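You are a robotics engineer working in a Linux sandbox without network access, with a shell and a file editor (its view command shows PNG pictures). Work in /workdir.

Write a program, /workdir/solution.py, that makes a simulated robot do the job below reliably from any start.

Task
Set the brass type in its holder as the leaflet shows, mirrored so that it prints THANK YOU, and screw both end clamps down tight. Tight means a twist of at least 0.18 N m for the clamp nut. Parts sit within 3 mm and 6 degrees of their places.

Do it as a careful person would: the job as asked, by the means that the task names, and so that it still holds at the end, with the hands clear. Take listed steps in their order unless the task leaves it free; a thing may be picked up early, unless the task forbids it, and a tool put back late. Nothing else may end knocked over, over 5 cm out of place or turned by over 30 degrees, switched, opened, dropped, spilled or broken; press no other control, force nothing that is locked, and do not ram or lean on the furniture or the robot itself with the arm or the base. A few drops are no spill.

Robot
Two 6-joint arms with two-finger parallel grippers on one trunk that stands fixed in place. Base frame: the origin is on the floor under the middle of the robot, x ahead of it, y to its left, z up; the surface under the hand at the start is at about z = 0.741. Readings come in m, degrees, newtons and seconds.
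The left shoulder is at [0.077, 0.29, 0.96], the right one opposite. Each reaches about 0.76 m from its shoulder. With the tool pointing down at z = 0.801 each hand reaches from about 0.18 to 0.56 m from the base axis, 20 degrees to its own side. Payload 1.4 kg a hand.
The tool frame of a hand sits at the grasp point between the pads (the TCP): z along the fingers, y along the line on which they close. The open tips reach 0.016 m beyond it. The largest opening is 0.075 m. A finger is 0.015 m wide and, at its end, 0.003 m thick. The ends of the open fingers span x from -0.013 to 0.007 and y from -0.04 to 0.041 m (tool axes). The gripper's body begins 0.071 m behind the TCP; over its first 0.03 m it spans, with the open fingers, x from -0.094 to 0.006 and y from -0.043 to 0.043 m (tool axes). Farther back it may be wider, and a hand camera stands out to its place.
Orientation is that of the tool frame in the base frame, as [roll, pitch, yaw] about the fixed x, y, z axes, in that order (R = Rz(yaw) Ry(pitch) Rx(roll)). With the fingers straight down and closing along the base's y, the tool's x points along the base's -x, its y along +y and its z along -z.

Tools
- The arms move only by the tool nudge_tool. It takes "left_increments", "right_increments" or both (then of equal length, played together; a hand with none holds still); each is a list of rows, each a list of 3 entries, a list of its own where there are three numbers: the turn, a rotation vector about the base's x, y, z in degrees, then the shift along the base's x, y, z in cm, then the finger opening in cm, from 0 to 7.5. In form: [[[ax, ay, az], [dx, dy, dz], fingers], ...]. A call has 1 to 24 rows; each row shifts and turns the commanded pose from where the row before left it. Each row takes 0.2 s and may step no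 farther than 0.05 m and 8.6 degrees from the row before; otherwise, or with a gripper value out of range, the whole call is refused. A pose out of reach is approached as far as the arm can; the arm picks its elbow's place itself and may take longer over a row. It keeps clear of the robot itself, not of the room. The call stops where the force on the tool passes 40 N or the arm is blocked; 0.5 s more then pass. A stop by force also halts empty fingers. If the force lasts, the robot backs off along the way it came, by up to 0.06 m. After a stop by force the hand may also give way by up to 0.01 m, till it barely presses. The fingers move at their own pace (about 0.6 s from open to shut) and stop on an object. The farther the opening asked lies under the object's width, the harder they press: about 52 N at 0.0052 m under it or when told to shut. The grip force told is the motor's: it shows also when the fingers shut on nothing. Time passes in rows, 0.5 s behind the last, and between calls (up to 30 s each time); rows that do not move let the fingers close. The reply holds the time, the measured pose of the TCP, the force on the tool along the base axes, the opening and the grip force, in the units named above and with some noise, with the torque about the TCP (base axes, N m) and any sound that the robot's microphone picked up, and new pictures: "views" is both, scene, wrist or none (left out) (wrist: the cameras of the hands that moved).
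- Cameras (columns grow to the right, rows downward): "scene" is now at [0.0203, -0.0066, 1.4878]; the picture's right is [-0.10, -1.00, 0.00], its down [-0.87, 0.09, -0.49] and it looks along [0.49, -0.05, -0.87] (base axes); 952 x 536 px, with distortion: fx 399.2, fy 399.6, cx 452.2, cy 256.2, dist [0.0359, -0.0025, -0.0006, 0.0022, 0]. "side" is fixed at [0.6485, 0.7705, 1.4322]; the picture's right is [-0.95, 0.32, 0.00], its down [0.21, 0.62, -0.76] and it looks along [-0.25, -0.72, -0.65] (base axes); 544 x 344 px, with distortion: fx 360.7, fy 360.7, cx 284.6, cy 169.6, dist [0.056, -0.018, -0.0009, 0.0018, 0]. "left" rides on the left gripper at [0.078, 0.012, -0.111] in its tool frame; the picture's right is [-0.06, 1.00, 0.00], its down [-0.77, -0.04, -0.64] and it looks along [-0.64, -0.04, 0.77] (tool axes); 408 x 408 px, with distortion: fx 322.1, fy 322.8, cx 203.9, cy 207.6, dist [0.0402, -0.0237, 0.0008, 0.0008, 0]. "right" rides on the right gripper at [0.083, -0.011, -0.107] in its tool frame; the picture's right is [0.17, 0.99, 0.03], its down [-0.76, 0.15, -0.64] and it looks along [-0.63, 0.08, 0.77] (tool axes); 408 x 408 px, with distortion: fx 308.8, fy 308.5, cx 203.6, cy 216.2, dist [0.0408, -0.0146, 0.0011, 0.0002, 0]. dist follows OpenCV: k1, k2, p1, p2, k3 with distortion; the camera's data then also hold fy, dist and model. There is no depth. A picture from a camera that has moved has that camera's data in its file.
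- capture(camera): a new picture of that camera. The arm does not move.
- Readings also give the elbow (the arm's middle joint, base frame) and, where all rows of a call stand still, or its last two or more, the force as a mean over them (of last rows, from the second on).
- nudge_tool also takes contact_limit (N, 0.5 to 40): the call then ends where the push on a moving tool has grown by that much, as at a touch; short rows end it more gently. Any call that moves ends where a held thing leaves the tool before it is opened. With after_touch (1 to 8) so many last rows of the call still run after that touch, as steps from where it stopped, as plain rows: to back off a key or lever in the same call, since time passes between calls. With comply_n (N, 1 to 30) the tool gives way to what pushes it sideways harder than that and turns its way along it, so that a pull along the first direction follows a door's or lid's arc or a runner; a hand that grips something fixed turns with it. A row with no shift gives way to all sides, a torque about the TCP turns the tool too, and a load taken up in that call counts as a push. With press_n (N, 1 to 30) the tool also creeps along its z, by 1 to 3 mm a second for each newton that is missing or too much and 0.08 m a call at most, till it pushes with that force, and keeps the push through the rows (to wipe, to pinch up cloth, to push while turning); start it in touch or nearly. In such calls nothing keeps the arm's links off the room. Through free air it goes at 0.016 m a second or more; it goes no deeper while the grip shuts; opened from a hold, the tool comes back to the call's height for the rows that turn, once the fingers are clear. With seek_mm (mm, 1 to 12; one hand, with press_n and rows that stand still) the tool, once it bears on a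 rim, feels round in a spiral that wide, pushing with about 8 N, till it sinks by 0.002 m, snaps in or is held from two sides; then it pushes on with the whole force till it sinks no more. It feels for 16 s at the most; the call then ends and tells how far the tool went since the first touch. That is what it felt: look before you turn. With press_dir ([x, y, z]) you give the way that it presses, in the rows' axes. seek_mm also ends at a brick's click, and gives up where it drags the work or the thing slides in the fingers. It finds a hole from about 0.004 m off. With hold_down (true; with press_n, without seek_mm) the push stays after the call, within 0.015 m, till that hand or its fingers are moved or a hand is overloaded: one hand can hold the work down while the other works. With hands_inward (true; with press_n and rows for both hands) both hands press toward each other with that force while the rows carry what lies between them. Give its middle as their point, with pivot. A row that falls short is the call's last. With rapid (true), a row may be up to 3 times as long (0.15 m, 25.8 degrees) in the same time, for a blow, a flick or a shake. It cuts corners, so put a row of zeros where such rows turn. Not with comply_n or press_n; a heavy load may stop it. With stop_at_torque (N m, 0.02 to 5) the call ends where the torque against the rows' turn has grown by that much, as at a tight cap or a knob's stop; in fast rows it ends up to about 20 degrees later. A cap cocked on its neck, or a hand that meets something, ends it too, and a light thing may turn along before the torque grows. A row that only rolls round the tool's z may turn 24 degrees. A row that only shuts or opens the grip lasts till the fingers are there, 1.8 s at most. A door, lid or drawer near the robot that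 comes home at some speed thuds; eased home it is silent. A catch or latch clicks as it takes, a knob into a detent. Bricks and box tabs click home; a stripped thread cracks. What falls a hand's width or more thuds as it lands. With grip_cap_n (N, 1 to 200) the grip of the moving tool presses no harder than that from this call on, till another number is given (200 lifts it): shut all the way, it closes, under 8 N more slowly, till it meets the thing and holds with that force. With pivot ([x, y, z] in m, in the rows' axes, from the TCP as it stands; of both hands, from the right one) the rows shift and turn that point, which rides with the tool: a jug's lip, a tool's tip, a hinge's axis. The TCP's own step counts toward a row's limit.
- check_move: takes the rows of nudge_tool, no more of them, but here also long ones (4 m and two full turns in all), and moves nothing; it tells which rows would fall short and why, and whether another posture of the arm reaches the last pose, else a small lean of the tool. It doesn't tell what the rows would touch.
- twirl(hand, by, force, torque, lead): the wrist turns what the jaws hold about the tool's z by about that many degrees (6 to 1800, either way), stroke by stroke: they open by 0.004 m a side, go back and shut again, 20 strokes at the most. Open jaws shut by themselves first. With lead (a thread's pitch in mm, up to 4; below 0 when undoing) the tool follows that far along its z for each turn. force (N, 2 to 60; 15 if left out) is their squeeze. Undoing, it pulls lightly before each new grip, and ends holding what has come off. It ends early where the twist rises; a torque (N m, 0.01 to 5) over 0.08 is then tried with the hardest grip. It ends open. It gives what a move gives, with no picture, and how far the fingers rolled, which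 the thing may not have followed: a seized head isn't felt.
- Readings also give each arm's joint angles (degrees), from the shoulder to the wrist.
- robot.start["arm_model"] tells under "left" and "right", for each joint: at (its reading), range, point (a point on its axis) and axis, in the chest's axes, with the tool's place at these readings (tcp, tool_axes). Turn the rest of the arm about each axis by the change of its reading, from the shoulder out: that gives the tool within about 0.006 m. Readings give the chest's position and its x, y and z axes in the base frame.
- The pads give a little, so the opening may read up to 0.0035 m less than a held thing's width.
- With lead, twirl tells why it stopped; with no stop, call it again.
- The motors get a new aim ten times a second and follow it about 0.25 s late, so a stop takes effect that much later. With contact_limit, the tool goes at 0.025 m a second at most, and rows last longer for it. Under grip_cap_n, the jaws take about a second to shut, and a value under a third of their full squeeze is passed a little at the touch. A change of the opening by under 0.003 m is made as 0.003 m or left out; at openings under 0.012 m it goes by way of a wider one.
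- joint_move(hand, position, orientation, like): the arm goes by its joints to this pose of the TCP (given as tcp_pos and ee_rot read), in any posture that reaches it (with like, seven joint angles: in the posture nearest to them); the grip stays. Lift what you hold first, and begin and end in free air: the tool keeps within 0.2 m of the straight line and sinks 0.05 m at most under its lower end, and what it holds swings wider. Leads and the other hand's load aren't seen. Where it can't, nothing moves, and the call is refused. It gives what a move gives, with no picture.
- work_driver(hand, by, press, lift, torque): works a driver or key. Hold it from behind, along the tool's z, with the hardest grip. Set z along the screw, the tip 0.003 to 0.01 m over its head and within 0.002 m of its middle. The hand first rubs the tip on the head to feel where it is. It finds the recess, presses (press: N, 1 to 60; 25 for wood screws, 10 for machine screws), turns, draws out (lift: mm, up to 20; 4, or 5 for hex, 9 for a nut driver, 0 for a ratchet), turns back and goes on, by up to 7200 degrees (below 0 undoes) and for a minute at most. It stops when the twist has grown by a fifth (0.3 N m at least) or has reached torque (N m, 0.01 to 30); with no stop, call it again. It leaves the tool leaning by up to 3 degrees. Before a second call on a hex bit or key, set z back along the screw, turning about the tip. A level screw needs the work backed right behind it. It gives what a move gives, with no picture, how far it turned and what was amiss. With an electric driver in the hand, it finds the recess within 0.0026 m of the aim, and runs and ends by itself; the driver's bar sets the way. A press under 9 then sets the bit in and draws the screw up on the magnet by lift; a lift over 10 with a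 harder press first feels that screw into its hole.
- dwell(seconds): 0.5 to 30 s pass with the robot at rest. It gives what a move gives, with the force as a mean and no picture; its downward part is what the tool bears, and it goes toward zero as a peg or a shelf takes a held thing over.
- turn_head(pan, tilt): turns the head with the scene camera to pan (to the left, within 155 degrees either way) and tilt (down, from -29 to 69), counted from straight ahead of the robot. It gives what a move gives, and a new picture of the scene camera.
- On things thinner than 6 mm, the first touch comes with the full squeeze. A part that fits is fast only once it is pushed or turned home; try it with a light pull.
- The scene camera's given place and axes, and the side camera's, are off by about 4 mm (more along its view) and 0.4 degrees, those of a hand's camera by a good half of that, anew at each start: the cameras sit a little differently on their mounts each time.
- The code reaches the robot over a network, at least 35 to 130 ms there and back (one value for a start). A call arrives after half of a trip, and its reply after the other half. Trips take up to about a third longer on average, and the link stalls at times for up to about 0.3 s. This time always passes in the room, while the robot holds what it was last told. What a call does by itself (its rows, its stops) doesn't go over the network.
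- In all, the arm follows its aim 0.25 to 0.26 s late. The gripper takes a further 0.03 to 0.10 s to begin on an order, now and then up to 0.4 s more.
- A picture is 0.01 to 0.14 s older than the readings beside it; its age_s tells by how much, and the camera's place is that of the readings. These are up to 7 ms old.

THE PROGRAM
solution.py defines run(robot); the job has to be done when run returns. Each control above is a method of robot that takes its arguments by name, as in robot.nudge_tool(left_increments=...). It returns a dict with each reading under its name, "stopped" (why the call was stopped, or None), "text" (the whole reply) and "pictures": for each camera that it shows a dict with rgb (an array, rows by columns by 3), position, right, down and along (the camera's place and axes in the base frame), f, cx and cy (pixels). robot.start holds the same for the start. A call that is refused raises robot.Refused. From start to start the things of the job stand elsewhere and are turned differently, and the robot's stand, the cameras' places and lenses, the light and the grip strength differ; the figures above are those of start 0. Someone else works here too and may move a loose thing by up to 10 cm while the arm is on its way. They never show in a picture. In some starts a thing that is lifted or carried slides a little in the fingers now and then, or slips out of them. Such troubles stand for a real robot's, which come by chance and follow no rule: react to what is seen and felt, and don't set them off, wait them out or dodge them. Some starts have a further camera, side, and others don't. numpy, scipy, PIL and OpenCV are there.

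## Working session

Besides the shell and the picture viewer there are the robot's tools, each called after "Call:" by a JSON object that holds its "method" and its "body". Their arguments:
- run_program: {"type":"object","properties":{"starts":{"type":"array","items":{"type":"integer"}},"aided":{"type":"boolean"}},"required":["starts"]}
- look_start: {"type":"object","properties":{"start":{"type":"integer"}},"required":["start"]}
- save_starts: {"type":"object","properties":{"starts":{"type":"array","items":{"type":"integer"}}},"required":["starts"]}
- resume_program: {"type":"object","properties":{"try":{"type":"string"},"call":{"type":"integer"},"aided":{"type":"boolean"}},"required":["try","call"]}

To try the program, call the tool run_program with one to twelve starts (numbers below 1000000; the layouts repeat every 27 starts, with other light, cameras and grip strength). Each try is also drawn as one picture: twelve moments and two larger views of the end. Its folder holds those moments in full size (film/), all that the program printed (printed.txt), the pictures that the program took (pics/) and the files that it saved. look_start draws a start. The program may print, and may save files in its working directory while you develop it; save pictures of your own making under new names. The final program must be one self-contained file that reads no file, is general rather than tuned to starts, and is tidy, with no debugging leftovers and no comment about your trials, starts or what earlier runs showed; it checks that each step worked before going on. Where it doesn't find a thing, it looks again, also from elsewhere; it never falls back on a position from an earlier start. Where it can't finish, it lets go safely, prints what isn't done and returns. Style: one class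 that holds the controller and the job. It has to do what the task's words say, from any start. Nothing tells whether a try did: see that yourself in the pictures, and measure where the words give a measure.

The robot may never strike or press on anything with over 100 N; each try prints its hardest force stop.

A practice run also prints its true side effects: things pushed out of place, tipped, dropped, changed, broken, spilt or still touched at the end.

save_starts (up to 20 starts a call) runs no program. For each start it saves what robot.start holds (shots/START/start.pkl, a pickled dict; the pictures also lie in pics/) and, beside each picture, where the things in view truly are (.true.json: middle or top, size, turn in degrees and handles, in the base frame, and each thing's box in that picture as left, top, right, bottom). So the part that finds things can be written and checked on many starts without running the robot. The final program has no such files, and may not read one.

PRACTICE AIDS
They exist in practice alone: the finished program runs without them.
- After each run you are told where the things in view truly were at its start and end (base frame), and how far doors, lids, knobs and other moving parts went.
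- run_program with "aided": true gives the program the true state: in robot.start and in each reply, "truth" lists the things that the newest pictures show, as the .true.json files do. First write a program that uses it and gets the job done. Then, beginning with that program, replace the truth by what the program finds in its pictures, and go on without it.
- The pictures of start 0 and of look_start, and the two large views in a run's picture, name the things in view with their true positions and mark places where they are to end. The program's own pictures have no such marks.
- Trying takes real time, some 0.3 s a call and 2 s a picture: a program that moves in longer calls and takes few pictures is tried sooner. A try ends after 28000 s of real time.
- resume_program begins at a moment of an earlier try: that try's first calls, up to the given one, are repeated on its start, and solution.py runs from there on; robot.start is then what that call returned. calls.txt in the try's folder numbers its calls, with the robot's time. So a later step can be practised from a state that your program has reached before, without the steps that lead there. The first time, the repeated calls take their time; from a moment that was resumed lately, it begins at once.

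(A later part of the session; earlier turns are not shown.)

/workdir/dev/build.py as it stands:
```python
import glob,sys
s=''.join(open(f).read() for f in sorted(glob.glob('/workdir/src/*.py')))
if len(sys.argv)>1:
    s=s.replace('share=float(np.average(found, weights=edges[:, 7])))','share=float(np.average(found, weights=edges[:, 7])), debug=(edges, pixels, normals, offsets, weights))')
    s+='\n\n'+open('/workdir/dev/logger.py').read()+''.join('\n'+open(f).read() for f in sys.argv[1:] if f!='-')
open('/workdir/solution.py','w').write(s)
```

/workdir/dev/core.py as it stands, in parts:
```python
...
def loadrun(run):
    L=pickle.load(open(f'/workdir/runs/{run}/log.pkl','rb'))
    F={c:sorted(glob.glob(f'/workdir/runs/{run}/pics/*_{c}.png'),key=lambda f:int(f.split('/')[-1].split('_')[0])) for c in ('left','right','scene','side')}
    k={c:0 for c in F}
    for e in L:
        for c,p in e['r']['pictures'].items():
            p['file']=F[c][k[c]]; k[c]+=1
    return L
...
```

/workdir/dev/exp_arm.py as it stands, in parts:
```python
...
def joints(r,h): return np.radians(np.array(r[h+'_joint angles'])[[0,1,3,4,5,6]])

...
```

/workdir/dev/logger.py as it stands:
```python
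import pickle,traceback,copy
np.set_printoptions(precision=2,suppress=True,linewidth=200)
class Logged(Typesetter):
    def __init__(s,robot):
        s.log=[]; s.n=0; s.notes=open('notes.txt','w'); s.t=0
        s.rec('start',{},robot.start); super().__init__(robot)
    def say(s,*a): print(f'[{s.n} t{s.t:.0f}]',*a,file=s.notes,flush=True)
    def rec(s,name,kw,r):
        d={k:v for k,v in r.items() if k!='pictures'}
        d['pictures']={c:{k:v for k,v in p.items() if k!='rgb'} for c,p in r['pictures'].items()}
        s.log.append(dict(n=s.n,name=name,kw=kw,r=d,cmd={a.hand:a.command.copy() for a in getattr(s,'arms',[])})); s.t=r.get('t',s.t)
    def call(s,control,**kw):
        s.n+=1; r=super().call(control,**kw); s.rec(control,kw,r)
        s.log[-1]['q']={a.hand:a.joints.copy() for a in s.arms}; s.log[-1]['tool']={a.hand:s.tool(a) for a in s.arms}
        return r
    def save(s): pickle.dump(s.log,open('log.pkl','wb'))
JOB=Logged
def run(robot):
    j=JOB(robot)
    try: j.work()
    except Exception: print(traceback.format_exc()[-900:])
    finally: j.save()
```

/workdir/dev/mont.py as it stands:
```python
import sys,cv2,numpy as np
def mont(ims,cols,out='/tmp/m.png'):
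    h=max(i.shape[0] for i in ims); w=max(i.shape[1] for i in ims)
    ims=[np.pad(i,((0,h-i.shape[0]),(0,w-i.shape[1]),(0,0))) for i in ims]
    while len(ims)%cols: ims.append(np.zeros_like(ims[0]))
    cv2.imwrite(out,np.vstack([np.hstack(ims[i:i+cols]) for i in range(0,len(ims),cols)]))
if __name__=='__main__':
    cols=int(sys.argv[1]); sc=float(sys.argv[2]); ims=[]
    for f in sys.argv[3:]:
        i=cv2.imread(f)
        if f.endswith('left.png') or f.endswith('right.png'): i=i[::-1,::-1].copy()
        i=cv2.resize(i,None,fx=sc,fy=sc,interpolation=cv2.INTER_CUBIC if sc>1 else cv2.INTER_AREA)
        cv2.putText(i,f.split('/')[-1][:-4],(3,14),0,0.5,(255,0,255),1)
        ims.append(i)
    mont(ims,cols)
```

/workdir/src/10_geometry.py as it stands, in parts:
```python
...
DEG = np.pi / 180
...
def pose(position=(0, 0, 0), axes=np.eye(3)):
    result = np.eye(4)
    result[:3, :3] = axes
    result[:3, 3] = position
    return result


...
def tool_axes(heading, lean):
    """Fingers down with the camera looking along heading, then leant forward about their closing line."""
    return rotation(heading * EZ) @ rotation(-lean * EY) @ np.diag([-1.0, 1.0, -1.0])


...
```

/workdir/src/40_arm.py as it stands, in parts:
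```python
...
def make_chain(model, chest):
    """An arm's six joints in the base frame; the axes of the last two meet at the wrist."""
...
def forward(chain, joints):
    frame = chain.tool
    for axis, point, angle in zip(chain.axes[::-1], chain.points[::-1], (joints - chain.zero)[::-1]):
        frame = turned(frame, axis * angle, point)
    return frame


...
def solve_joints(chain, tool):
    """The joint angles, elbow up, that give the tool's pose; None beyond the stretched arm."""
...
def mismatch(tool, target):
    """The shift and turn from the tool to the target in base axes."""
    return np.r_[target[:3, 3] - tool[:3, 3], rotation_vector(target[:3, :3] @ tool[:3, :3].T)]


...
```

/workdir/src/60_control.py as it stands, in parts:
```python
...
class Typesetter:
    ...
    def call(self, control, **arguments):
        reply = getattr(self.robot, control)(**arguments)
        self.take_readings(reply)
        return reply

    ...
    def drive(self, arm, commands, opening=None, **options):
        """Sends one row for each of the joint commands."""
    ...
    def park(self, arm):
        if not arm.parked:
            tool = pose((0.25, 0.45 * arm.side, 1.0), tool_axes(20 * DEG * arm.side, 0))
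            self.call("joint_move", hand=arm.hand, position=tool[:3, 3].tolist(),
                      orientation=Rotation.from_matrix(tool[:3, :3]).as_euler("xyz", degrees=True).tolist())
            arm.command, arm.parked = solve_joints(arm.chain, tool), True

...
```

```bash
cd /workdir/runs && cat 008_start0/notes.txt | cut -d' ' -f3- | tr -s ' '; echo; grep -v pulse 008_start2/notes.txt | cut -d' ' -f3- | tr -s ' ' | head -40
```

```text
holder [441.43 12.81 752.63] -91.02431428521979
look (array([-6.15, 3.7 , -4.03, -1.73, 2.58, -3.21]), 0.97, 191) [ 7.85 -1.59 1.75 0.15 0.17 0.29 0.81 -0.5 2.29 0.66 -2.99]
look (array([ 0.21, -1.23, 0.69, 0.62, -0.08, 0.14]), 0.99, 203) [ 7.68 -1.98 3.26 0.19 -0.12 0.19 0.91 0.1 1.61 0.51 -3.07]
look (array([-1.52, 1.44, -0.11, 0. , 0.31, 0.24]), 0.85, 187) [ 8.99 -2.38 2.26 0.22 -0.67 0.1 1.08 0.35 1.72 0.22 -3.12]
look (array([ 0.43, -1.07, 0.2 , 0.23, -0.08, -0.08]), 0.99, 162) [ 8.69 -2.14 4.59 0.19 -0.41 0.17 1.11 0.56 1.23 0.39 -3.06]
J1 4 e [ 0.34 -0.32 0.01 -0.11 0.02 0.01] read [ 4.57 -3.14 0.05] true-read [-1.13 0.68 0.02]
J1 0 e [ 0.19 -0.26 -0.1 -0.09 0.04 0.1 ] read [ 3.18 -2.49 0.07] true-read [0.21 0.14 0.06]
J1 -1 e [-0.04 -0.27 -0.04 -0.13 0.04 0.13] read [ 3.08 -2.29 0.17] true-read [ 0.3 -0.15 -0.03]
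J1 -1 e [-0.19 -0.35 -0.06 0.19 -0.01 0.06] read [ 2.96 -0.91 -0.36] true-read [ 0.99 -0.83 0.26]
J1 -1 e [-0.26 -0.3 -0.12 -0.05 -0.06 0.03] read [ 0.88 -0.97 -0.4 ] true-read [ 1.15 -0.67 0.35]
J1 -1 e [-0.29 -0.35 0.04 -0.26 0.01 0.07] read [-0.4 -0.01 -0.08] true-read [ 0.98 -0.61 0.04]
J1 -1 e [-0.15 -0.34 -0.02 0.15 -0.01 0.05] read [-2.21 3.01 -0.11] true-read [ 1.16 -0.93 0.21]
J1 0 e [-0.02 -0.31 -0.06 0.16 -0.02 0.03] read [-2.11 2.82 -0.01] true-read [ 1.05 -0.69 0.06]
J1 1 e [ 0.06 -0.33 -0.06 -0.02 0.02 0.02] read [-1.41 1.25 -0.29] true-read [-0.25 0.02 0.05]
J1 1 e [ 0.17 -0.29 -0.08 0. -0.02 -0.12] read [-0.51 0.58 -0.1 ] true-read [-1.13 0.64 -0.11]
back e [ 0.11 -0.2 0.05 -0.06 -0.1 -0.08] read [-0.9 0.67 -0.08] true-read [-0.91 0.6 -0.22]
J5 4 e [ 0.13 -0.19 -0.02 -0.05 0.31 -0.03] read [-3.65 2.21 -0.51] true-read [-0.65 0.33 -0.04]
J5 0 e [ 0.11 -0.18 -0.03 -0.04 -0. -0.05] read [-3.55 2.12 -0.51] true-read [-0.77 0.46 -0.02]
J5 -1 e [ 0.13 -0.21 0.01 -0.08 -0.21 -0.02] read [-3.34 2.02 -0.52] true-read [-0.74 0.34 0.15]
J5 -1 e [ 0.13 -0.19 -0.05 0.01 -0.46 0.05] read [-3.04 1.92 -0.63] true-read [-0.89 0.42 0.22]
J5 -1 e [ 0.09 -0.23 0.01 -0.04 -0.79 0.12] read [-2.74 1.83 -0.63] true-read [-1.23 0.51 0.22]
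J5 -1 e [ 0.12 -0.16 -0.06 -0.04 -0.62 -0.04] read [-1.81 0.75 -0.36] true-read [-0.85 0.63 0.06]
J5 -1 e [ 0.1 -0.21 0.01 -0.14 -0.39 0.06] read [-0.38 -0.42 -0.28] true-read [-1.01 0.52 0.1 ]
J5 0 e [ 0.12 -0.12 0.22 -0.41 -0.02 -0.03] read [-0.36 -0.1 1.21] true-read [-0.82 0.59 0.48]
J5 1 e [ 0.14 -0.14 0.34 -0.39 0.23 0.04] read [-0.26 0.8 1.59] true-read [-0.48 0.39 0.13]
J5 1 e [ 0.15 -0.19 0.4 -0.45 0.37 0.07] read [-0.87 1.19 1.41] true-read [-0.56 0.44 0.29]
back e [ 0.08 -0.2 0.3 -0.55 -0.03 0.07] read [-0.97 -0.01 0.84] true-read [-0.97 0.77 0.44]
J4 4 e [ 0.04 -0.12 0.27 -0.07 -0.13 0.01] read [-3.14 -3.25 0.99] true-read [-1.07 0.73 0.08]
J4 0 e [ 0.1 -0.19 0.31 -0.03 -0.07 -0.01] read [-3.44 -3.17 0.6 ] true-read [-0.8 0.67 0.5 ]
J4 -1 e [ 0.08 -0.16 0.24 -0.35 -0.08 -0.03] read [-3.44 -3.37 0.6 ] true-read [-0.9 0.71 0.63]
J4 -1 e [ 0.12 -0.19 0.26 -0.21 -0.07 -0.04] read [-2.46 -1.45 0.62] true-read [-0.83 0.31 0.1 ]
J4 -1 e [ 0.07 -0.08 0.1 -0.03 -0.06 -0.04] read [-1.17 -0.42 0.95] true-read [-1.05 0.79 0.09]
J4 -1 e [ 0.16 -0.16 0.21 -0.51 0.03 0.08] read [-1.66 -0.14 0.76] true-read [-0.6 0.58 0.2 ]
J4 -1 e [ 0.13 -0.17 0.18 -0.39 -0.06 0.01] read [-0.59 1.29 0.69] true-read [-0.74 0.49 0.25]
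J4 0 e [ 0.13 -0.16 0.2 -0.04 -0.06 0.01] read [-0.59 1.29 0.89] true-read [-0.72 0.46 0.12]
J4 1 e [ 0.09 -0.19 -0.14 0.2 -0.07 0.02] read [-1.8 -0.96 -0.92] true-read [-0.81 0.88 0.21]
J4 1 e [ 0.11 -0.13 -0.22 0.57 -0.06 0.04] read [-2.09 -1.07 -0.81] true-read [-0.71 0.71 0.11]
back e [ 0.1 -0.18 0.17 0.24 -0.05 0.07] read [0.4 2.31 0.74] true-read [-0.91 0.62 0.27]
pulse J1 rows1 amp0.8 [-0.23 -0.04 -0.03 0.07 0.14 -0.09] others [-0.09 0.04 -0.07 0.03 0. 0.01]
pulse J1 rows1 amp1.1 [-0.02 -0.01 -0.05 -0.02 0.02 0.05] others [ 0.05 0.04 -0.05 0.08 -0.05 0.03]
pulse J1 rows1 amp1.4 [ 0.01 -0.03 0.08 0.01 -0.06 0. ] others [ 0. -0.01 -0.01 0.02 0. 0. ]
pulse J1 rows1 amp1.8 [ 0.06 -0.05 -0.05 0.16 -0.02 0.07] others [ 0.07 0.1 -0.27 0.58 -0.06 0.04]
pulse J1 rows1 amp2.4 [-0.08 0.02 -0.01 0.07 -0.13 -0.03] others [-0.03 -0.06 0.08 -0.05 0.02 0.07]
pulse J1 rows3 amp0.8 [-0.04 -0.07 -0.01 0.05 -0.06 -0. ] others [-0. -0.04 0.05 -0.01 -0. -0. ]
pulse J1 rows3 amp1.1 [-0.04 0.03 0.05 -0.01 0. -0.01] others [-0.01 -0.07 -0.05 0.17 -0.04 0.07]
pulse J1 rows3 amp1.4 [ 0.01 -0.09 0. -0. -0.03 -0.01] others [-0.01 -0.01 0.02 -0.01 -0. -0.01]
pulse J1 rows3 amp1.8 [ 0.03 0.01 -0. -0.08 0.02 0.03] others [ 0.03 0.02 -0.06 0.11 -0.06 0. ]
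pulse J1 rows3 amp2.4 [ 0.14 0.07 0.09 -0.04 -0.01 -0.12] others [-0.12 -0.03 -0.02 0.17 0.03 0.04]
pulse J2 rows1 amp0.8 [ 0.04 0.01 0.07 -0.07 0.01 0.06] others [-0.07 0.06 -0.16 0.2 -0.08 -0.09]
pulse J2 rows1 amp1.1 [-0.06 0.04 -0.03 0.02 -0.01 -0.14] others [-0.03 -0.14 0.05 0.29 -0.03 0.01]
pulse J2 rows1 amp1.4 [ 0.12 0.17 0.07 0.02 0.02 -0.04] others [-0.16 -0.04 -0.22 0.14 -0.03 -0.02]
pulse J2 rows1 amp1.8 [ 0.13 0.26 0.24 -0.13 -0. -0.3 ] others [ 0.05 -0.3 -0.02 -0.09 0.07 -0.03]
pulse J2 rows1 amp2.4 [ 0.64 0.34 0.43 -0.74 -0.53 -0.34] others [ 0.13 -0.34 0.03 0.12 -0.1 -0.01]
pulse J2 rows3 amp0.8 [-0.05 -0.09 0.07 0.02 -0.03 0.03] others [-0.13 0.03 -0.39 0.51 0.01 -0.07]
pulse J2 rows3 amp1.1 [-0.03 0.02 0.1 -0.04 0.03 -0.07] others [-0.03 -0.07 -0.03 0.31 -0.04 0. ]
pulse J2 rows3 amp1.4 [-0.01 -0. 0.01 -0.15 0.03 -0.21] others [-0.1 -0.21 0.15 0.11 -0.05 0.08]
pulse J2 rows3 amp1.8 [ 0.63 0.69 0.42 -0.57 -0.66 -0.29] others [ 0.15 -0.29 -0.07 0.03 0.02 -0.05]
pulse J2 rows3 amp2.4 [ 1.06 1.16 1.1 -1.16 -0.66 -0.99] others [ 0.04 -0.99 -0.29 0.12 0.06 -0.07]
pulse J3 rows1 amp0.8 [-0.02 0.2 0.16 -0.18 -0.31 0.18] others [ 0.04 -0.05 0.18 0.12 0.06 0.06]
pulse J3 rows1 amp1.1 [ 0.27 0.15 -0.09 -0.1 0.01 -0.14] others [ 0.01 -0.07 -0.14 0.13 0.07 0.04]
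pulse J3 rows1 amp1.4 [ 0. 0.44 -0.09 -0.19 -0.11 0.03] others [ 0.02 0.01 0.03 -0.05 0. 0.02]
pulse J3 rows1 amp1.8 [ 0.06 0.15 0.09 -0.19 -0.39 0.14] others [-0.06 -0.02 0.14 -0.13 0.01 0.04]
pulse J3 rows1 amp2.4 [ 0.86 1.08 0.68 -0.04 -0.44 -0.14] others [-0. -0.01 -0.14 0.14 -0. -0. ]
pulse J3 rows3 amp0.8 [ 0.01 -0.1 0.07 -0.36 -0.64 -0.55] others [ 0.03 -0.05 -0.55 0.1 0.01 0.08]
pulse J3 rows3 amp1.1 [-0.14 -0.12 -0.07 -0.19 -0.19 -0.23] others [ 0.01 0.04 -0.23 0.33 0.02 -0.03]
pulse J3 rows3 amp1.4 [-0.24 -0.23 -0.63 -0.93 -1.16 -0.63] others [-0.03 -0.02 -0.63 0.4 -0.06 -0.05]
pulse J3 rows3 amp1.8 [-0.03 -0.06 -0.02 0.03 -0.8 -0.79] others [ 0.06 -0.08 -0.79 0.7 -0.12 -0.09]
pulse J3 rows3 amp2.4 [ 0.17 0.38 0.46 -0.91 -0.31 -0.51] others [ 0.14 -0.02 -0.51 0.01 0.15 0.09]
pulse J4 rows1 amp0.8 [ 0.04 -0.05 0.26 -0.04 0.14 0.07] others [-0.04 0. -0.01 0.07 -0.05 0.04]
pulse J4 rows1 amp1.1 [ 0.13 0.26 -0.01 0.05 -0.01 0.13] others [-0.08 0.08 -0.1 0.13 -0.08 -0.1 ]
pulse J4 rows1 amp1.4 [0.19 0.45 0.01 0.06 0.11 0.24] others [-0.05 -0.08 0.05 0.24 -0.04 -0.02]
pulse J4 rows1 amp1.8 [0.46 0.45 0.54 0.14 0.03 0.3 ] others [-0.03 0.03 -0.06 0.3 0.04 -0.01]
pulse J4 rows1 amp2.4 [ 0.86 0.45 0.57 0.14 -0.13 -0.08] others [-0.01 -0.03 -0.03 -0.08 -0.02 0.02]
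pulse J4 rows3 amp0.8 [ 0.06 0.12 0.09 -0.15 -0.01 0.34] others [ 0.04 0.07 -0.36 0.34 0.09 0.02]
pulse J4 rows3 amp1.1 [0.65 0.05 0.15 0.03 0.27 0.08] others [ 0.08 0.02 -0.17 0.08 0.06 -0. ]
pulse J4 rows3 amp1.4 [ 0.63 0.51 0.7 0.09 -0.06 -0.3 ] others [ 0.01 0.05 -0.02 -0.3 -0.05 -0.01]
pulse J4 rows3 amp1.8 [ 0.33 0.58 0.54 -0.04 0.04 -0.13] others [-0.01 0.02 -0.01 -0.13 -0.03 -0.08]
pulse J4 rows3 amp2.4 [ 0.49 0.57 0.42 0.01 0.32 -0.51] others [-0.02 0.09 -0.06 -0.51 0. 0.01]
pulse J5 rows1 amp0.8 [ 0.11 -0.1 0. 0.09 -0. 0. ] others [0. 0. 0. 0. 0. 0.]
pulse J5 rows1 amp1.1 [ 0.31 0.01 0.01 0. 0. -0.01] others [-0.04 -0. 0.05 -0.04 -0.01 -0.04]
pulse J5 rows1 amp1.4 [ 0.38 0.16 0.22 0.09 0.02 -0.05] others [ 0.01 0.01 -0.05 0.26 -0.05 -0.05]
pulse J5 rows1 amp1.8 [ 0.19 0.23 0.25 -0.09 -0.07 -0.08] others [-0.03 -0.03 0.13 -0.16 -0.08 -0.01]
pulse J5 rows1 amp2.4 [ 0.3 0.37 0.29 -0.34 -0.18 -0.1 ] others [-0.11 0.02 0.02 0.25 -0.1 0.01]
pulse J5 rows3 amp0.8 [ 0.14 -0.02 -0.03 0.02 0.07 -0.01] others [-0.03 -0.01 0.01 0. -0.01 -0.03]
pulse J5 rows3 amp1.1 [ 0.23 0.03 0.29 0.04 0.03 -0.03] others [-0.01 -0. -0.01 0.22 -0.03 0.03]
pulse J5 rows3 amp1.4 [ 0.31 0.22 0.24 0.04 -0.16 -0.27] others [-0.09 -0.01 -0.25 0.43 -0.27 -0.04]
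pulse J5 rows3 amp1.8 [ 0.14 0.27 0.36 -0.16 -0.16 -0.24] others [-0.05 -0.02 -0.03 0.36 -0.24 -0.04]
pulse J5 rows3 amp2.4 [ 0.25 0.23 0.4 0.02 -0.46 -0.18] others [ 0.07 0.09 -0.09 0.22 -0.18 0.01]
follow [-0.04 0.06 0.18 0.08 -0.03 0.28] [-1.52 1.54 -1.53]
follow [ 0.19 0.17 -0.41 0.69 0.09 0.03] [-2.41 -1.23 0.32]
follow [ 0. 0.06 -0.34 -0.02 -0.24 0.15] [ 1.01 -2.14 1.42]
follow [-0.15 -0.22 0.38 -0.26 -0.23 0.12] [0.44 1.15 0.34]
follow [-0.17 0.24 -0.15 0.05 -0.08 -0.08] [ 1.45 1.45 -1.27]
follow [ 0.09 0.08 -0.45 0.5 0.09 -0.07] [-0.44 -0.78 1.34]
follow [-0.07 0.38 0.18 -0.08 -0.1 0.23] [-1.61 1.6 -4.17]
follow [ 0.01 0.18 0.08 -0.29 -0.04 -0.18] [ 0.5 -0.6 -1.89]
follow [-0.01 0.05 -0.38 0.37 0.03 0.03] [0.37 0.01 1.34]
follow [-0.14 0.19 -0.53 0.52 -0.07 0.05] [1.08 1.3 0.76]
follow [ 0.06 0.24 0.04 -0.03 -0. 0.03] [-1.22 -0.17 -2.37]
follow [ 0.01 -0.16 -0.1 0.02 0.12 0.04] [ 1.03 -0.37 1.93]
follow [ 0.28 -0.05 0.31 -0. 0.08 0.24] [-3.98 -1.77 -1.29]
follow [0.01 0.42 0.01 0.08 0.02 0.11] [-1.52 0.91 -3.74]
follow [-0.06 -0.01 0.52 -0.32 -0.09 0.03] [-0.97 1.25 -2.33]
follow [-0.03 0.03 0.34 -0.1 -0.25 0.03] [-1.86 0.53 -1.93]
follow [ 0.02 0.05 -0.45 0.63 0.1 -0.18] [-0.04 0.35 1.56]
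follow [-0.16 -0.07 -0.03 0.22 0.06 -0.03] [0.75 2.42 0.64]
follow [-0.15 0.25 0.08 -0.07 -0.03 0.02] [ 0.53 2.11 -2.62]
follow [-0.24 -0.26 0.06 0.31 -0.17 0.07] [0.36 2.93 1.92]
follow [ 0.12 -0.01 0.41 -0.13 -0.03 -0. ] [-2.68 -0.34 -1.94]
follow [-0.01 0.05 0.03 -0.01 -0.01 -0.08] [-0.09 0.3 -0.65]
follow [ 0.1 0.21 -0.56 0.52 0.02 -0.18] [-0.41 -1.2 0.65]
follow [-0.01 0.45 0.09 -0.16 -0.02 0.03] [-0.8 0.58 -4.35]

holder [474.36 -36.83 750.6 ] -90.68836455051165
look (array([-1.36, -5.6 , -3.73, 0.78, 0.32, -1.87]), 0.96, 205) [-3.91 0.51 -3.22 0.09 -0.44 0.18 0.09 0.01 -0.23 0.07 -1.68]
look (array([-0.94, -1.56, 0.67, 1.01, -0.01, 0.18]), 0.97, 211) [-5.93 0.57 -1.51 0.25 -0.77 0.02 0.53 -0.02 -0.74 -0.15 -1.81]
look (array([-0.23, -0.14, -0.57, -0.09, 0.2 , 0.05]), 0.87, 199) [-6.09 0.44 -0.81 0.27 -0.83 -0.02 0.73 -0.09 -0.75 -0.2 -1.87]
look (array([-1.8 , -0.7 , 1.54, 0.28, 0.08, 0.33]), 0.98, 177) [-6.08 1.73 4.19 0.25 -0.75 0.2 1.17 0.23 -1.63 -0.04 -1.39]
J1 4 e [ 0.12 -0.4 -0.83 0.42 -0.21 0.02] read [ 4.98 -5.58 -0.61] true-read [ 0.03 0.28 -1.08]
J1 0 e [-0.02 -0.4 -0.78 0.51 -0.18 -0.04] read [ 5.55 -5.3 -0.35] true-read [-0.43 0.3 -1.12]
J1 -1 e [-0.06 -0.34 -0.25 0.17 -0.13 0.09] read [ 4.81 -3.26 2.63] true-read [ 1.14 -0.66 -0.85]
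J1 -1 e [-0.21 -0.61 0.61 -0.43 -0.13 0.1 ] read [ 4.33 -2.25 4.14] true-read [ 1.95 -1.32 -0.34]
J1 -1 e [-0.18 -0.44 0.36 -0.25 -0.2 0.05] read [ 2.2 -0.46 4.48] true-read [ 2.06 -1.37 -0.71]
J1 -1 e [-0.2 -0.39 0.07 -0.11 -0.13 0.11] read [0.37 0.42 3.7 ] true-read [ 1.97 -1.4 -0.7 ]
J1 -1 e [-0.28 -0.04 -1.43 0.98 -0.21 0.09] read [-1.72 0.79 0.13] true-read [ 2.22 -1.61 -1.02]
J1 0 e [-0.09 -0.32 -0.92 0.67 -0.15 0.12] read [-0.81 0.3 -0.1 ] true-read [ 1.31 -1.05 -0.84]
J1 1 e [ 0. -0.25 -1.08 0.78 -0.16 0.06] read [ 0.31 -0.7 -0.21] true-read [ 0.23 -0.06 -0.77]
J1 1 e [ 0.19 -0.19 -1.2 0.83 -0.15 0.1 ] read [ 0.71 -1.2 -0.22] true-read [ 0.05 0.31 -0.78]
back e [-0.07 -0.11 0.89 -0.42 0.09 0.08] read [2.18 1.23 4.62] true-read [-0. -1.04 -0.55]
J5 4 e [-0. -0.07 -0.22 0.12 0.36 0.08] read [-2.52 1.78 -0.35] true-read [ 1.31 -0.91 -0.84]
J5 0 e [-0.03 -0.25 0.4 -0.29 -0.02 -0.05] read [-2.1 1.99 0.84] true-read [ 1.11 -0.84 -0.28]
J5 -1 e [-0.01 -0.15 -0.03 0.23 -0.26 0.02] read [-1.62 2.39 -0.15] true-read [ 1.1 -0.89 -0.6 ]
J5 -1 e [ 0.01 -0.1 -0.07 0.09 -0.3 -0.03] read [-1.4 1.44 0.15] true-read [ 0.91 -0.91 -1.03]
J5 -1 e [-0.09 -0.1 -0.07 0.09 -0.65 -0.03] read [-0.66 0.86 0.14] true-read [ 0.21 -0.35 -1.02]
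J5 -1 e [ 0.02 -0.09 -0.24 0.24 -0.42 0. ] read [-0.21 0.4 -0.39] true-read [ 0.99 -0.92 -0.53]
J5 -1 e [-0. -0.08 0.26 -0.28 -0.63 -0.02] read [0.33 0.01 1.9 ] true-read [ 1.1 -0.59 -0.29]
J5 0 e [-0.05 -0.05 0.27 -0.25 -0.06 0.01] read [0.74 0.01 2.2 ] true-read [ 0.83 -0.45 -0.15]
J5 1 e [ 0.04 -0.3 0.9 -0.63 0.29 0. ] read [0.34 0.92 2.81] true-read [ 1.38 -1.01 -0.56]
J5 1 e [-0.04 -0.12 0.03 0.09 0.22 0. ] read [-0.2 1. 0.52] true-read [ 0.99 -0.5 -0.56]
back e [-0.01 -0.24 0.32 -0.2 -0.05 0.07] read [0.21 0.41 0.8 ] true-read [ 1.11 -0.73 -0.28]
J4 4 e [ 0.01 -0.1 0.03 0.59 -0.05 0.07] read [-2.03 -2.28 0.38] true-read [ 1.32 -0.73 -0.83]
J4 0 e [ 0.01 -0.04 -0.15 0.08 -0.03 0.01] read [-2.17 -2.61 0.05] true-read [ 1.25 -0.58 -0.45]
J4 -1 e [-0.02 -0.03 0.61 -0.35 -0.08 -0. ] read [-0.23 -0.28 3.8 ] true-read [ 1.12 -0.55 -0.57]
J4 -1 e [-0.03 -0.13 0.62 -0.57 0.01 0.07] read [ 0.26 -0.18 3. ] true-read [ 0.78 -0.36 -0.38]
J4 -1 e [-0.07 -0.01 -0.65 0.4 -0.12 -0.01] read [ 0.37 0.09 -1.49] true-read [ 1.03 -0.23 -0.5 ]
J4 -1 e [ 0.02 -0.25 0.55 -0.23 -0.03 -0.02] read [2.11 3.12 2.05] true-read [ 1.32 -0.85 -0.61]
J4 -1 e [-0.02 -0.26 1.05 -0.74 -0.03 0.05] read [3.24 4.14 4.27] true-read [ 1.09 -0.51 0.02]
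J4 0 e [-0.04 -0.37 0.79 -0.24 -0.06 0.01] read [1.82 2.12 1.93] true-read [ 0.9 -0.58 -0.69]
J4 1 e [ 0.07 -0.24 0.59 0.1 0.01 0.04] read [0.82 2.22 2.14] true-read [ 1.45 -1.11 -1. ]
J4 1 e [-0.09 -0.3 0.73 -0.21 -0.05 0.07] read [ 0.5 -0.52 1.95] true-read [ 0.59 -0.18 -0.38]
back e [ 0.06 -0.12 -0.44 0.34 -0.09 -0.03] read [-0.84 0.19 -1.59] true-read [ 1.81 -0.73 -0.08]
follow [-0.04 0.47 0. 0.22 -0.09 -0.25] [-1.63 1.86 -4.61]
follow [ 0. 0.67 -1.21 0.71 0.08 -0.01] [ 0.08 0.37 -0.7 ]
```

```bash
cd /workdir/dev && cat >> core.py <<'E'
def jac(ch,q):
    T=forward(ch,q); return np.transpose([mismatch(T,forward(ch,q+1e-6*u))/1e-6 for u in np.eye(6)])
def chains(L): return {h:make_chain(L[0]['r']['arm_model'][h],pose(L[0]['r']['chest position'])) for h in ('left','right')}
E
python3 - <<'E'
from core import *
np.set_printoptions(precision=2)
for run in ('008_start0','008_start2'):
    L=loadrun(run); ch=chains(L)['left']; E=[];Tq=[]
    for e in L[8:-2]:
        r=e['r']; q=e['q']['left']; tau=-jac(ch,q).T@np.r_[r['left_force'],r['left_wrist_torque']]
        E.append((e['cmd']['left']-q)/DEG); Tq.append(tau)
    E=np.array(E);Tq=np.array(Tq); print(run,q/DEG)
    for j in range(6):
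        c=np.polyfit(E[:,j],Tq[:,j],1); print(j+1,'K',c[0]*57.3,'bias',c[1],'res',np.std(Tq[:,j]-np.polyval(c,E[:,j])),'std e',E[:,j].std())
    for k in range(0,14): print(E[k,1:4],Tq[k,1:4],L[8+k]['r']['left_force'],L[8+k]['r']['t'])
print(L[12]['r']['text']); print(L[12]['kw'])
E
sed -n 10,14p ../runs/008_start2/calls.txt | cut -c1-400
```

```text
008_start0 [ 35.5   44.69  76.8   44.31  72.87 -50.83]
1 K 6.675878604571604 bias -0.04509780414273472 res 0.28583299690318925 std e 0.08311027868657123
2 K 17.918487202349873 bias -0.22829397332907367 res 0.5759745783145478 std e 0.18634426603572615
3 K 47.175208914850764 bias -0.3586649957903562 res 1.1317203756678396 std e 0.2219268105196085
4 K 61.11871587811211 bias 0.0003463426779550488 res 0.7910649880922831 std e 0.22455258078158233
5 K 1.4999535694596158 bias 0.005472036419040305 res 0.10195640018217371 std e 0.1164661578757528
6 K 1.7410212324163588 bias -0.027123623377125188 res 0.12457247097719984 std e 0.0655367588456138
[-0.32  0.01 -0.11] [-0.14  0.4   0.44] [2.3, -0.2, -0.9] 20.6
[-0.26 -0.1  -0.09] [-0.36 -0.68 -0.47] [-2.0, 0.5, -0.2] 21.6
[-0.27 -0.04 -0.13] [0.07 0.39 0.31] [1.1, -1.1, -0.2] 22.6
[-0.35 -0.06  0.19] [-0.26 -0.22 -0.08] [-0.6, -0.3, -0.5] 23.6
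[-0.3  -0.12 -0.05] [-0.93 -1.76 -1.21] [-4.8, 1.8, -0.5] 24.6
[-0.35  0.04 -0.26] [-0.82 -1.14 -0.67] [-2.8, 0.7, -1.0] 25.6
[-0.34 -0.02  0.15] [0.58 0.99 0.63] [2.1, -1.7, 0.5] 26.5
[-0.31 -0.06  0.16] [-0.15  0.31  0.38] [1.5, -0.6, -0.9] 27.5
[-0.33 -0.06 -0.02] [-0.97 -1.19 -0.63] [-2.1, 1.5, -1.4] 28.5
[-0.29 -0.08  0.  ] [-0.39 -0.38 -0.16] [-0.6, 0.3, -0.7] 29.5
[-0.2   0.05 -0.06] [0.07 0.45 0.37] [2.0, -0.2, -0.3] 31.1
[-0.19 -0.02 -0.05] [-0.7  -0.69 -0.3 ] [-1.1, 0.5, -1.2] 32.0
[-0.18 -0.03 -0.04] [-0.19 -0.25 -0.12] [0.0, 1.1, -0.3] 33.0
[-0.21  0.01 -0.08] [ 0.06 -0.01 -0.04] [-0.4, -0.3, 0.2] 34.0
008_start2 [ 37.28  68.    36.93  63.55  73.46 -49.74]
1 K 37.01334519521404 bias -0.06654884104582906 res 0.3530276972609817 std e 0.06763501284315364
2 K 28.51030887175899 bias -0.021085702640043738 res 1.13743523778431 std e 0.2414241770534978
3 K -16.131296138736044 bias -0.042002441466329685 res 1.7446029293424254 std e 0.6443971889467969
4 K 59.89274215361215 bias -0.017732225855743484 res 1.5746502664840658 std e 0.4175195602201342
5 K -3.399336798524783 bias 0.01064043588653394 res 0.10941295538764813 std e 0.12343466193370349
6 K 13.894856100858192 bias -0.006965252730239595 res 0.23314850827762917 std e 0.056061429606561124
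[-0.4  -0.83  0.42] [-1.   -0.97 -0.66] [-2.2, 1.6, -1.2] 20.6
[-0.4  -0.78  0.51] [-1.24 -1.2  -0.8 ] [-2.3, 2.5, -1.5] 21.6
[-0.34 -0.25  0.17] [0.18 0.99 1.25] [4.6, -3.1, -1.1] 22.6
[-0.61  0.61 -0.43] [-0.78 -1.25 -1.22] [-5.0, 1.8, -0.1] 23.6
[-0.44  0.36 -0.25] [0.08 0.14 0.14] [0.2, -0.8, 0.0] 24.6
[-0.39  0.07 -0.11] [0.67 1.18 1.2 ] [3.8, -3.2, -0.1] 25.6
[-0.04 -1.43  0.98] [1.11 1.86 1.81] [5.9, -4.7, 0.0] 26.6
[-0.32 -0.92  0.67] [-0.57 -0.14  0.21] [0.6, -0.7, -1.4] 27.5
[-0.25 -1.08  0.78] [0.25 1.09 1.36] [4.7, -3.0, -1.2] 28.5
[-0.19 -1.2   0.83] [0.77 1.33 1.32] [4.4, -3.2, -0.1] 29.5
[-0.11  0.89 -0.42] [1.48 2.29 2.18] [8.0, -4.7, 0.4] 31.3
[-0.07 -0.22  0.12] [-0.55 -0.49 -0.28] [-1.4, 0.4, -0.8] 32.3
[-0.25  0.4  -0.29] [-0.88 -1.39 -1.35] [-4.9, 2.6, -0.1] 33.3
[-0.15 -0.03  0.23] [0.94 1.17 0.97] [3.2, -2.4, 0.7] 34.2
t: 24.6
left_tcp_pos: [0.4777, -0.04, 0.8135]
left_ee_rot: [-178.5, 19.8, 91.2]
left_force: [0.2, -0.8, 0.0]
left_wrist_torque: [0.07, -0.03, 0.01]
left_width: 0.0749
left_finger_force: 0.1
left_joint angles: [37.6, 68.4, 0.0, 35.4, 64.7, 73.7, -49.8]
left_elbow: [0.27, 0.138, 1.057]
right_tcp_pos: [0.2525, -0.4519, 0.9966]
right_ee_rot: [-179.8, -0.2, 160.0]
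right_force: [2.4, -0.8, 1.1]
right_wrist_torque: [-0.09, 0.02, -0.06]
right_width: 0.0749
right_finger_force: 0.0
right_joint angles: [-35.4, 3.5, 0.0, 97.2, 79.4, 90.2, -15.4]
right_elbow: [0.09, -0.3211, 1.223]
left joints allow a turn about the tool's z of: [60.0, -20.0]
chest position: [-0.0, -0.0, 0.9601]
chest axes: [[1.0, 0.0, 0.0], [0.0, 1.0, 0.0], [0.0, 0.0, 1.0]]
head pan, tilt: [0.0, 58.1]
{'left_increments': [[[-3.2182964336093943e-16, 1.1537968362177887e-16, 0.24999999999999517], [0.14854961655207943, 0.18245833505052267, 0.0], 7.5], [[0.0, 0.0, 0.0], [0.0, 0.0, 0.0], 7.5]], 'views': 'wrist'}
10 22.6 s nudge_tool
11 23.6 s nudge_tool
12 24.6 s nudge_tool
13 25.6 s nudge_tool
14 26.6 s nudge_tool
```

```bash
cd /workdir && cat > dev/e2.py <<'E'
class Exp(Logged):
    def work(s):
        a=s.arms[0]; s.park(s.arms[1]); s.park(a)
        def jm(T): s.call("joint_move", hand=a.hand, position=T[:3, 3].tolist(),orientation=Rotation.from_matrix(T[:3, :3]).as_euler("xyz", degrees=True).tolist()); a.command=solve_joints(a.chain,T)
        def test(tag,rowsf,n=14,**kw):
            O=[]
            for k in range(n):
                if rowsf is None: r=s.call('dwell',seconds=.5)
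                elif rowsf=='jm': jm(T); 
                else: r=s.call('nudge_tool',left_increments=rowsf(1 if k%2 else -1),**kw)
                O.append(np.r_[(a.reading[:3,3]-T[:3,3])*1e3,a.force,a.joints[2]/DEG])
            O=np.array(O); s.say(tag,'std',O.std(0),'\n   x',O[:,0].round(1),'\n  Fx',O[:,3].round(1))
        Z=[[0,0,0],[0,0,0],7.5]
        for x in (.55,.40):
            T=pose((x,.3,.86),tool_axes(0,0 if x<.5 else 8*DEG)); jm(T); s.say('q',a.joints/DEG)
            test('dwell',None); test('zero',lambda d:[Z]); test('tiny',lambda d:[[[0,0,0],[0,0,d*1e-4],7.5]])
            test('z.1mm',lambda d:[[[0,0,0],[0,0,d*.01],7.5]]); test('y1mm',lambda d:[[[0,0,0],[0,d*.1,0],7.5]])
            test('y1mm+5z',lambda d:[[[0,0,0],[0,d*.1,0],7.5]]+[Z]*5); test('y10mm',lambda d:[[[0,0,0],[0,d*1.,0],7.5]])
            test('y1mm cl',lambda d:[[[0,0,0],[0,d*.1,0],7.5]],contact_limit=30); test('roll',lambda d:[[[0,0,d*.1],[0,0,0],7.5]]); test('jm','jm',6)
JOB=Exp
E
python3 dev/build.py dev/e2.py
```

```text
(no output)
```

Call:
{"method": "run_program", "body": {"starts": [0]}}

```text
start 0: the program ran to its end; ended at 240 s after 268 calls; force stops 0; side effects: none; picture: runs/009_start0/film.png
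truly, at the start (base frame, m): letter t type middle [0.441, 0.245, 0.752], turned -104.0 degrees; letter h type middle [0.341, -0.052, 0.752], turned 72.0 degrees; letter a type middle [0.357, 0.162, 0.752], turned 87.0 degrees; letter n type middle [0.454, -0.304, 0.752], turned 43.0 degrees; letter k type middle [0.259, -0.16, 0.752], turned 57.0 degrees; heart type middle [0.606, 0.135, 0.752], turned -130.0 degrees; letter y type middle [0.614, -0.141, 0.752], turned -157.0 degrees; letter o type middle [0.536, -0.016, 0.752], turned -7.0 degrees; letter u type middle [0.465, 0.355, 0.752], turned -119.0 degrees; end clamp middle [0.339, -0.099, 0.746], turned -20.0 degrees; end clamp middle [0.309, 0.184, 0.746], turned -151.0 degrees; clamp nut middle [0.578, -0.199, 0.747], turned 157.0 degrees; clamp nut middle [0.337, 0.075, 0.747], turned -122.0 degrees; proof card middle [0.741, -0.192, 0.847], turned -85.0 degrees
truly, at the end (base frame, m): letter t type middle [0.441, 0.245, 0.752], turned -104.0 degrees; letter h type middle [0.341, -0.052, 0.752], turned 72.0 degrees; letter a type middle [0.357, 0.162, 0.752], turned 87.0 degrees; letter n type middle [0.454, -0.304, 0.752], turned 43.0 degrees; letter k type middle [0.259, -0.16, 0.752], turned 57.0 degrees; heart type middle [0.606, 0.135, 0.752], turned -130.0 degrees; letter y type middle [0.614, -0.141, 0.752], turned -157.0 degrees; letter o type middle [0.536, -0.016, 0.752], turned -7.0 degrees; letter u type middle [0.465, 0.355, 0.752], turned -119.0 degrees; end clamp middle [0.339, -0.099, 0.746], turned -20.0 degrees; end clamp middle [0.309, 0.184, 0.746], turned -151.0 degrees; clamp nut middle [0.578, -0.199, 0.747], turned 157.0 degrees; clamp nut middle [0.337, 0.075, 0.747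], turned -122.0 degrees; leaflet middle [0.761, 0.238, 0.873], turned -91.0 degrees
```

```bash
cd /workdir && cat $(ls -d runs/* | tail -1)/notes.txt | tr -s ' '
```

```text
[3 t4] q [ 0.19 58.96 42.68 70.06 89.84 -0.4 ]
[17 t19] dwell std [0. 0. 0. 0.42 0.31 0.5 0. ] 
 x [-1.1 -1.1 -1.1 -1.1 -1.1 -1.1 -1.1 -1.1 -1.1 -1.1 -1.1 -1.1 -1.1 -1.1] 
 Fx [-10.2 -10.5 -9.6 -11. -10.7 -10.2 -11. -10.5 -10.1 -10.1 -10.5 -11. -11. -10.8]
[31 t29] zero std [0. 0.05 0. 0.53 0.38 0.46 0. ] 
 x [-1.1 -1.1 -1.1 -1.1 -1.1 -1.1 -1.1 -1.1 -1.1 -1.1 -1.1 -1.1 -1.1 -1.1] 
 Fx [ -9.8 -10. -10.9 -11. -10.5 -10. -10.9 -10.1 -10.5 -11.7 -11.3 -10.9 -10.6 -10.2]
[45 t40] tiny std [0. 0. 0. 0.59 0.58 0.49 0. ] 
 x [-1.1 -1.1 -1.1 -1.1 -1.1 -1.1 -1.1 -1.1 -1.1 -1.1 -1.1 -1.1 -1.1 -1.1] 
 Fx [ -9.6 -11.6 -10.7 -10.7 -11.5 -10.4 -10.6 -10.9 -10.1 -10.7 -10.8 -10.7 -10.1 -9.4]
[59 t50] z.1mm std [0. 0. 0. 0.39 0.47 0.6 0. ] 
 x [-1.1 -1.1 -1.1 -1.1 -1.1 -1.1 -1.1 -1.1 -1.1 -1.1 -1.1 -1.1 -1.1 -1.1] 
 Fx [-11.1 -10.6 -10.4 -10.4 -10.4 -11.1 -10.8 -11. -10.4 -10. -10.3 -10.1 -11. -9.9]
[73 t61] y1mm std [0.19 0.14 0.22 3.41 0.53 1. 0.07] 
 x [1. 1. 1. 1. 1. 1. 1.2 1.2 1.2 1.2 0.7 0.7 0.7 0.7] 
 Fx [-7.9 -7.3 -7.6 -8.2 -7.4 -7.7 0.6 -0.8 -1.5 0.6 -1.8 -5. -4. 0.1]
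[87 t85] y1mm+5z std [0.29 0.2 0.8 2.77 0.76 0.87 0.1 ] 
 x [ 0.7 0.7 0.7 0.7 0.7 0.7 0.8 0.8 0.8 1. 0. -0.1 0.5 0.5] 
 Fx [-3.4 -3.8 -3. -3.6 -4.1 -3.7 -3.7 -2.8 -3.9 -3. 3.3 0. -8.4 -8.3]
[101 t96] y10mm std [0.86 1.82 0.8 6.94 0.8 1.2 0.45] 
 x [ 0.1 -0.2 -0.5 -0.4 0.3 1.5 1.7 1.8 1.5 1.1 1. 1.2 1.9 2. ] 
 Fx [ -5.7 5.8 6.4 -7.1 -13.5 -3.5 -5.2 3.5 1.5 -13.8 -7.4 -13.6 1.1 3.6]
[115 t106] y1mm cl std [0.91 0.29 1.16 1.54 0.43 0.54 0.3 ] 
 x [ 2.1 2.1 2.1 1.9 1.8 1.6 1.6 1.6 0.5 0. 0. 0. 0. -0.1] 
 Fx [2.1 3.1 2.4 8.2 2.6 4.2 2.4 2.6 3.9 4.5 3.9 4.7 4. 2.2]
[129 t117] roll std [0.12 0.06 0.06 1.79 0.42 0.46 0.12] 
 x [-0.2 -0.2 -0.1 -0.1 -0.1 -0.1 -0.2 -0.2 0.2 0.1 0.1 -0.1 0. 0. ] 
 Fx [-0.9 -1. 1. 1.8 1.2 0.3 -2.4 -1.3 2.1 -0.4 -0.8 -3.8 -3.7 -1.7]
[135 t121] jm std [0. 0. 0. 0.6 0.34 0.55 0. ] 
 x [0. 0. 0. 0. 0. 0.] 
 Fx [-2.3 -2.5 -2.1 -0.7 -2.2 -1.7]
[136 t123] q [ 0.1 30.21 95.2 55.59 89.9 0.1 ]
[150 t137] dwell std [0. 0. 0. 0.62 0.48 0.56 0. ] 
 x [-1.4 -1.4 -1.4 -1.4 -1.4 -1.4 -1.4 -1.4 -1.4 -1.4 -1.4 -1.4 -1.4 -1.4] 
 Fx [5.2 5.3 5.6 4.3 5.5 4.7 3.8 4.5 5.2 4.7 5.7 5.9 4.5 4.1]
[164 t148] zero std [0. 0. 0. 0.61 0.28 0.41 0. ] 
 x [-1.4 -1.4 -1.4 -1.4 -1.4 -1.4 -1.4 -1.4 -1.4 -1.4 -1.4 -1.4 -1.4 -1.4] 
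 Fx [4.1 5.1 4.9 5.4 4.6 4.6 4.8 3.8 4. 6.1 5. 4.2 5.3 4.3]
[178 t158] tiny std [0. 0. 0. 0.49 0.52 0.54 0. ] 
 x [-1.4 -1.4 -1.4 -1.4 -1.4 -1.4 -1.4 -1.4 -1.4 -1.4 -1.4 -1.4 -1.4 -1.4] 
 Fx [4.2 4.3 5.4 3.9 4.5 5.5 4.7 4.4 4.9 4.6 4.2 5.2 4.3 4. ]
[192 t169] z.1mm std [0.25 0.12 0.46 0.6 0.46 0.48 0.06] 
 x [-1.4 -1.4 -1.9 -1.9 -1.9 -1.9 -1.4 -1.4 -1.4 -1.4 -1.3 -1.3 -1.3 -1.3] 
 Fx [4.9 5.3 4.9 5.4 5. 5.1 3.9 3.8 3.4 3.9 4.4 4.6 4. 4.4]
[206 t179] y1mm std [0.19 0.39 0.08 1.25 0.46 0.42 0.05] 
 x [-1.1 -1.4 -1.5 -1.3 -0.9 -1.1 -1.1 -1. -1.1 -1.2 -1.1 -1.1 -0.8 -0.8] 
 Fx [5.1 3.3 2.7 7.7 3. 3. 3.9 3.9 3.9 2.7 4.1 3. 4.5 3.7]
[220 t204] y1mm+5z std [0.18 0.25 0.03 0.73 0.47 0.44 0.03] 
 x [-0.9 -1.5 -1.5 -1.5 -1.5 -1.5 -1.5 -1.5 -1.6 -1.6 -1.5 -1.5 -1.2 -1.3] 
 Fx [3.3 2.5 3. 3.2 3.6 3.4 3.9 3.8 1.5 2. 3.2 3.3 4.2 2.4]
[234 t214] y10mm std [0.47 2.21 0.32 1.94 1.1 0.53 0.11] 
 x [-1.4 -1.3 -1.2 -1.3 -1.8 -2.1 -2.5 -2.4 -2.3 -2.2 -2.4 -2.2 -2.3 -2.5] 
 Fx [3.2 3.4 4.7 1.9 8. 3.4 3. 0.5 1. 1.3 3.6 0.6 4.2 1.3]
[248 t225] y1mm cl std [0.09 0.32 0.07 1.13 0.48 0.61 0.04] 
 x [-2.3 -2.3 -2.4 -2.5 -2.5 -2.4 -2.3 -2.5 -2.3 -2.4 -2.4 -2.5 -2.6 -2.4] 
 Fx [ 2.4 1.8 0.7 -1.1 0.2 -0.9 2. 1.2 2.5 1.3 1.4 1.8 -0.4 0.4]
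[262 t235] roll std [0.09 0. 0.08 1.2 0.76 0.36 0.02] 
 x [-2.4 -2.4 -2.4 -2.4 -2.6 -2.5 -2.5 -2.5 -2.4 -2.4 -2.4 -2.2 -2.4 -2.4] 
 Fx [ 0.3 -0.3 0.7 0.2 4.1 0.6 1.3 1.9 0.7 -0.2 -0.2 2.9 1. 1.3]
[268 t240] jm std [0. 0. 0. 0.41 0.38 0.4 0. ] 
 x [-2.4 -2.4 -2.4 -2.4 -2.4 -2.4] 
 Fx [1.9 1.1 1.4 1. 0.6 1.5]
```

```bash
cd /workdir && cat > dev/e2.py <<'E'
class Exp(Logged):
    def work(s):
        a=s.arms[0]; s.park(s.arms[1]); s.park(a)
        def jm(T): s.call("joint_move", hand=a.hand, position=T[:3, 3].tolist(),orientation=Rotation.from_matrix(T[:3, :3]).as_euler("xyz", degrees=True).tolist()); a.command=solve_joints(a.chain,T)
        T=pose((.45,.05,.86),tool_axes(-90*DEG,20*DEG)); jm(T); q0=a.command.copy(); s.say('q',q0/DEG)
        def test(tag,j,amp,rows,n=24,**kw):
            O=[];F=[];P=[]
            for k in range(n):
                c=q0.copy(); c[j]+=amp*DEG*(k%2==0); c0=a.command.copy()
                s.drive(a,[c0+(c-c0)*(i+1)/rows for i in range(rows)],**kw); O.append((a.command-a.joints)/DEG); F.append(a.force); P.append(mismatch(forward(a.chain,a.command),a.reading)[:3]*1e3)
            O=np.array(O); P=np.array(P); s.say(tag,j+1,amp,rows,'mean',O.mean(0),'dstd',(O[2:]-O[:-2]).std(0)/1.41,'P',(P[2:]-P[:-2]).std(0)/1.41,'F',np.std(F,0))
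            if amp>=1 and rows==1: s.say('   e3',O[:,2].round(1),'\n   e4',O[:,3].round(1))
        for amp in (.04,.12,.4,1.2,4): test('J1',0,amp,1)
        test('J1',0,1.2,12); test('J1',0,1.2,1,contact_limit=30)
        for amp in (.3,2,7): test('J6',5,amp,1)
        for amp in (.5,1.5): test('J5',4,amp,1)
        for amp in (.5,2.5): test('J2',1,amp,1)
        test('J2',1,2.5,12)
JOB=Exp
E
python3 dev/build.py dev/e2.py
```

```text
(no output)
```

Call:
{"method": "run_program", "body": {"starts": [0]}}

```text
start 0: the program ran to its end; ended at 386 s after 363 calls; force stops 0; side effects: none; picture: runs/010_start0/film.png
truly, at the start (base frame, m): letter t type middle [0.441, 0.245, 0.752], turned -104.0 degrees; letter h type middle [0.341, -0.052, 0.752], turned 72.0 degrees; letter a type middle [0.357, 0.162, 0.752], turned 87.0 degrees; letter n type middle [0.454, -0.304, 0.752], turned 43.0 degrees; letter k type middle [0.259, -0.16, 0.752], turned 57.0 degrees; heart type middle [0.606, 0.135, 0.752], turned -130.0 degrees; letter y type middle [0.614, -0.141, 0.752], turned -157.0 degrees; letter o type middle [0.536, -0.016, 0.752], turned -7.0 degrees; letter u type middle [0.465, 0.355, 0.752], turned -119.0 degrees; end clamp middle [0.339, -0.099, 0.746], turned -20.0 degrees; end clamp middle [0.309, 0.184, 0.746], turned -151.0 degrees; clamp nut middle [0.578, -0.199, 0.747], turned 157.0 degrees; clamp nut middle [0.337, 0.075, 0.747], turned -122.0 degrees; proof card middle [0.741, -0.192, 0.847], turned -85.0 degrees
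truly, at the end (base frame, m): letter t type middle [0.441, 0.245, 0.752], turned -104.0 degrees; letter h type middle [0.341, -0.052, 0.752], turned 72.0 degrees; letter a type middle [0.357, 0.162, 0.752], turned 87.0 degrees; letter n type middle [0.454, -0.304, 0.752], turned 43.0 degrees; letter k type middle [0.259, -0.16, 0.752], turned 57.0 degrees; heart type middle [0.606, 0.135, 0.752], turned -130.0 degrees; letter y type middle [0.614, -0.141, 0.752], turned -157.0 degrees; letter o type middle [0.536, -0.016, 0.752], turned -7.0 degrees; letter u type middle [0.465, 0.355, 0.752], turned -119.0 degrees; end clamp middle [0.339, -0.099, 0.746], turned -20.0 degrees; end clamp middle [0.309, 0.184, 0.746], turned -151.0 degrees; clamp nut middle [0.578, -0.199, 0.747], turned 157.0 degrees; clamp nut middle [0.337, 0.075, 0.747], turned -122.0 degrees; leaflet middle [0.761, 0.238, 0.873], turned -91.0 degrees; proof card middle [0.741, -0.192, 0.847], turned -85.0 degrees
```

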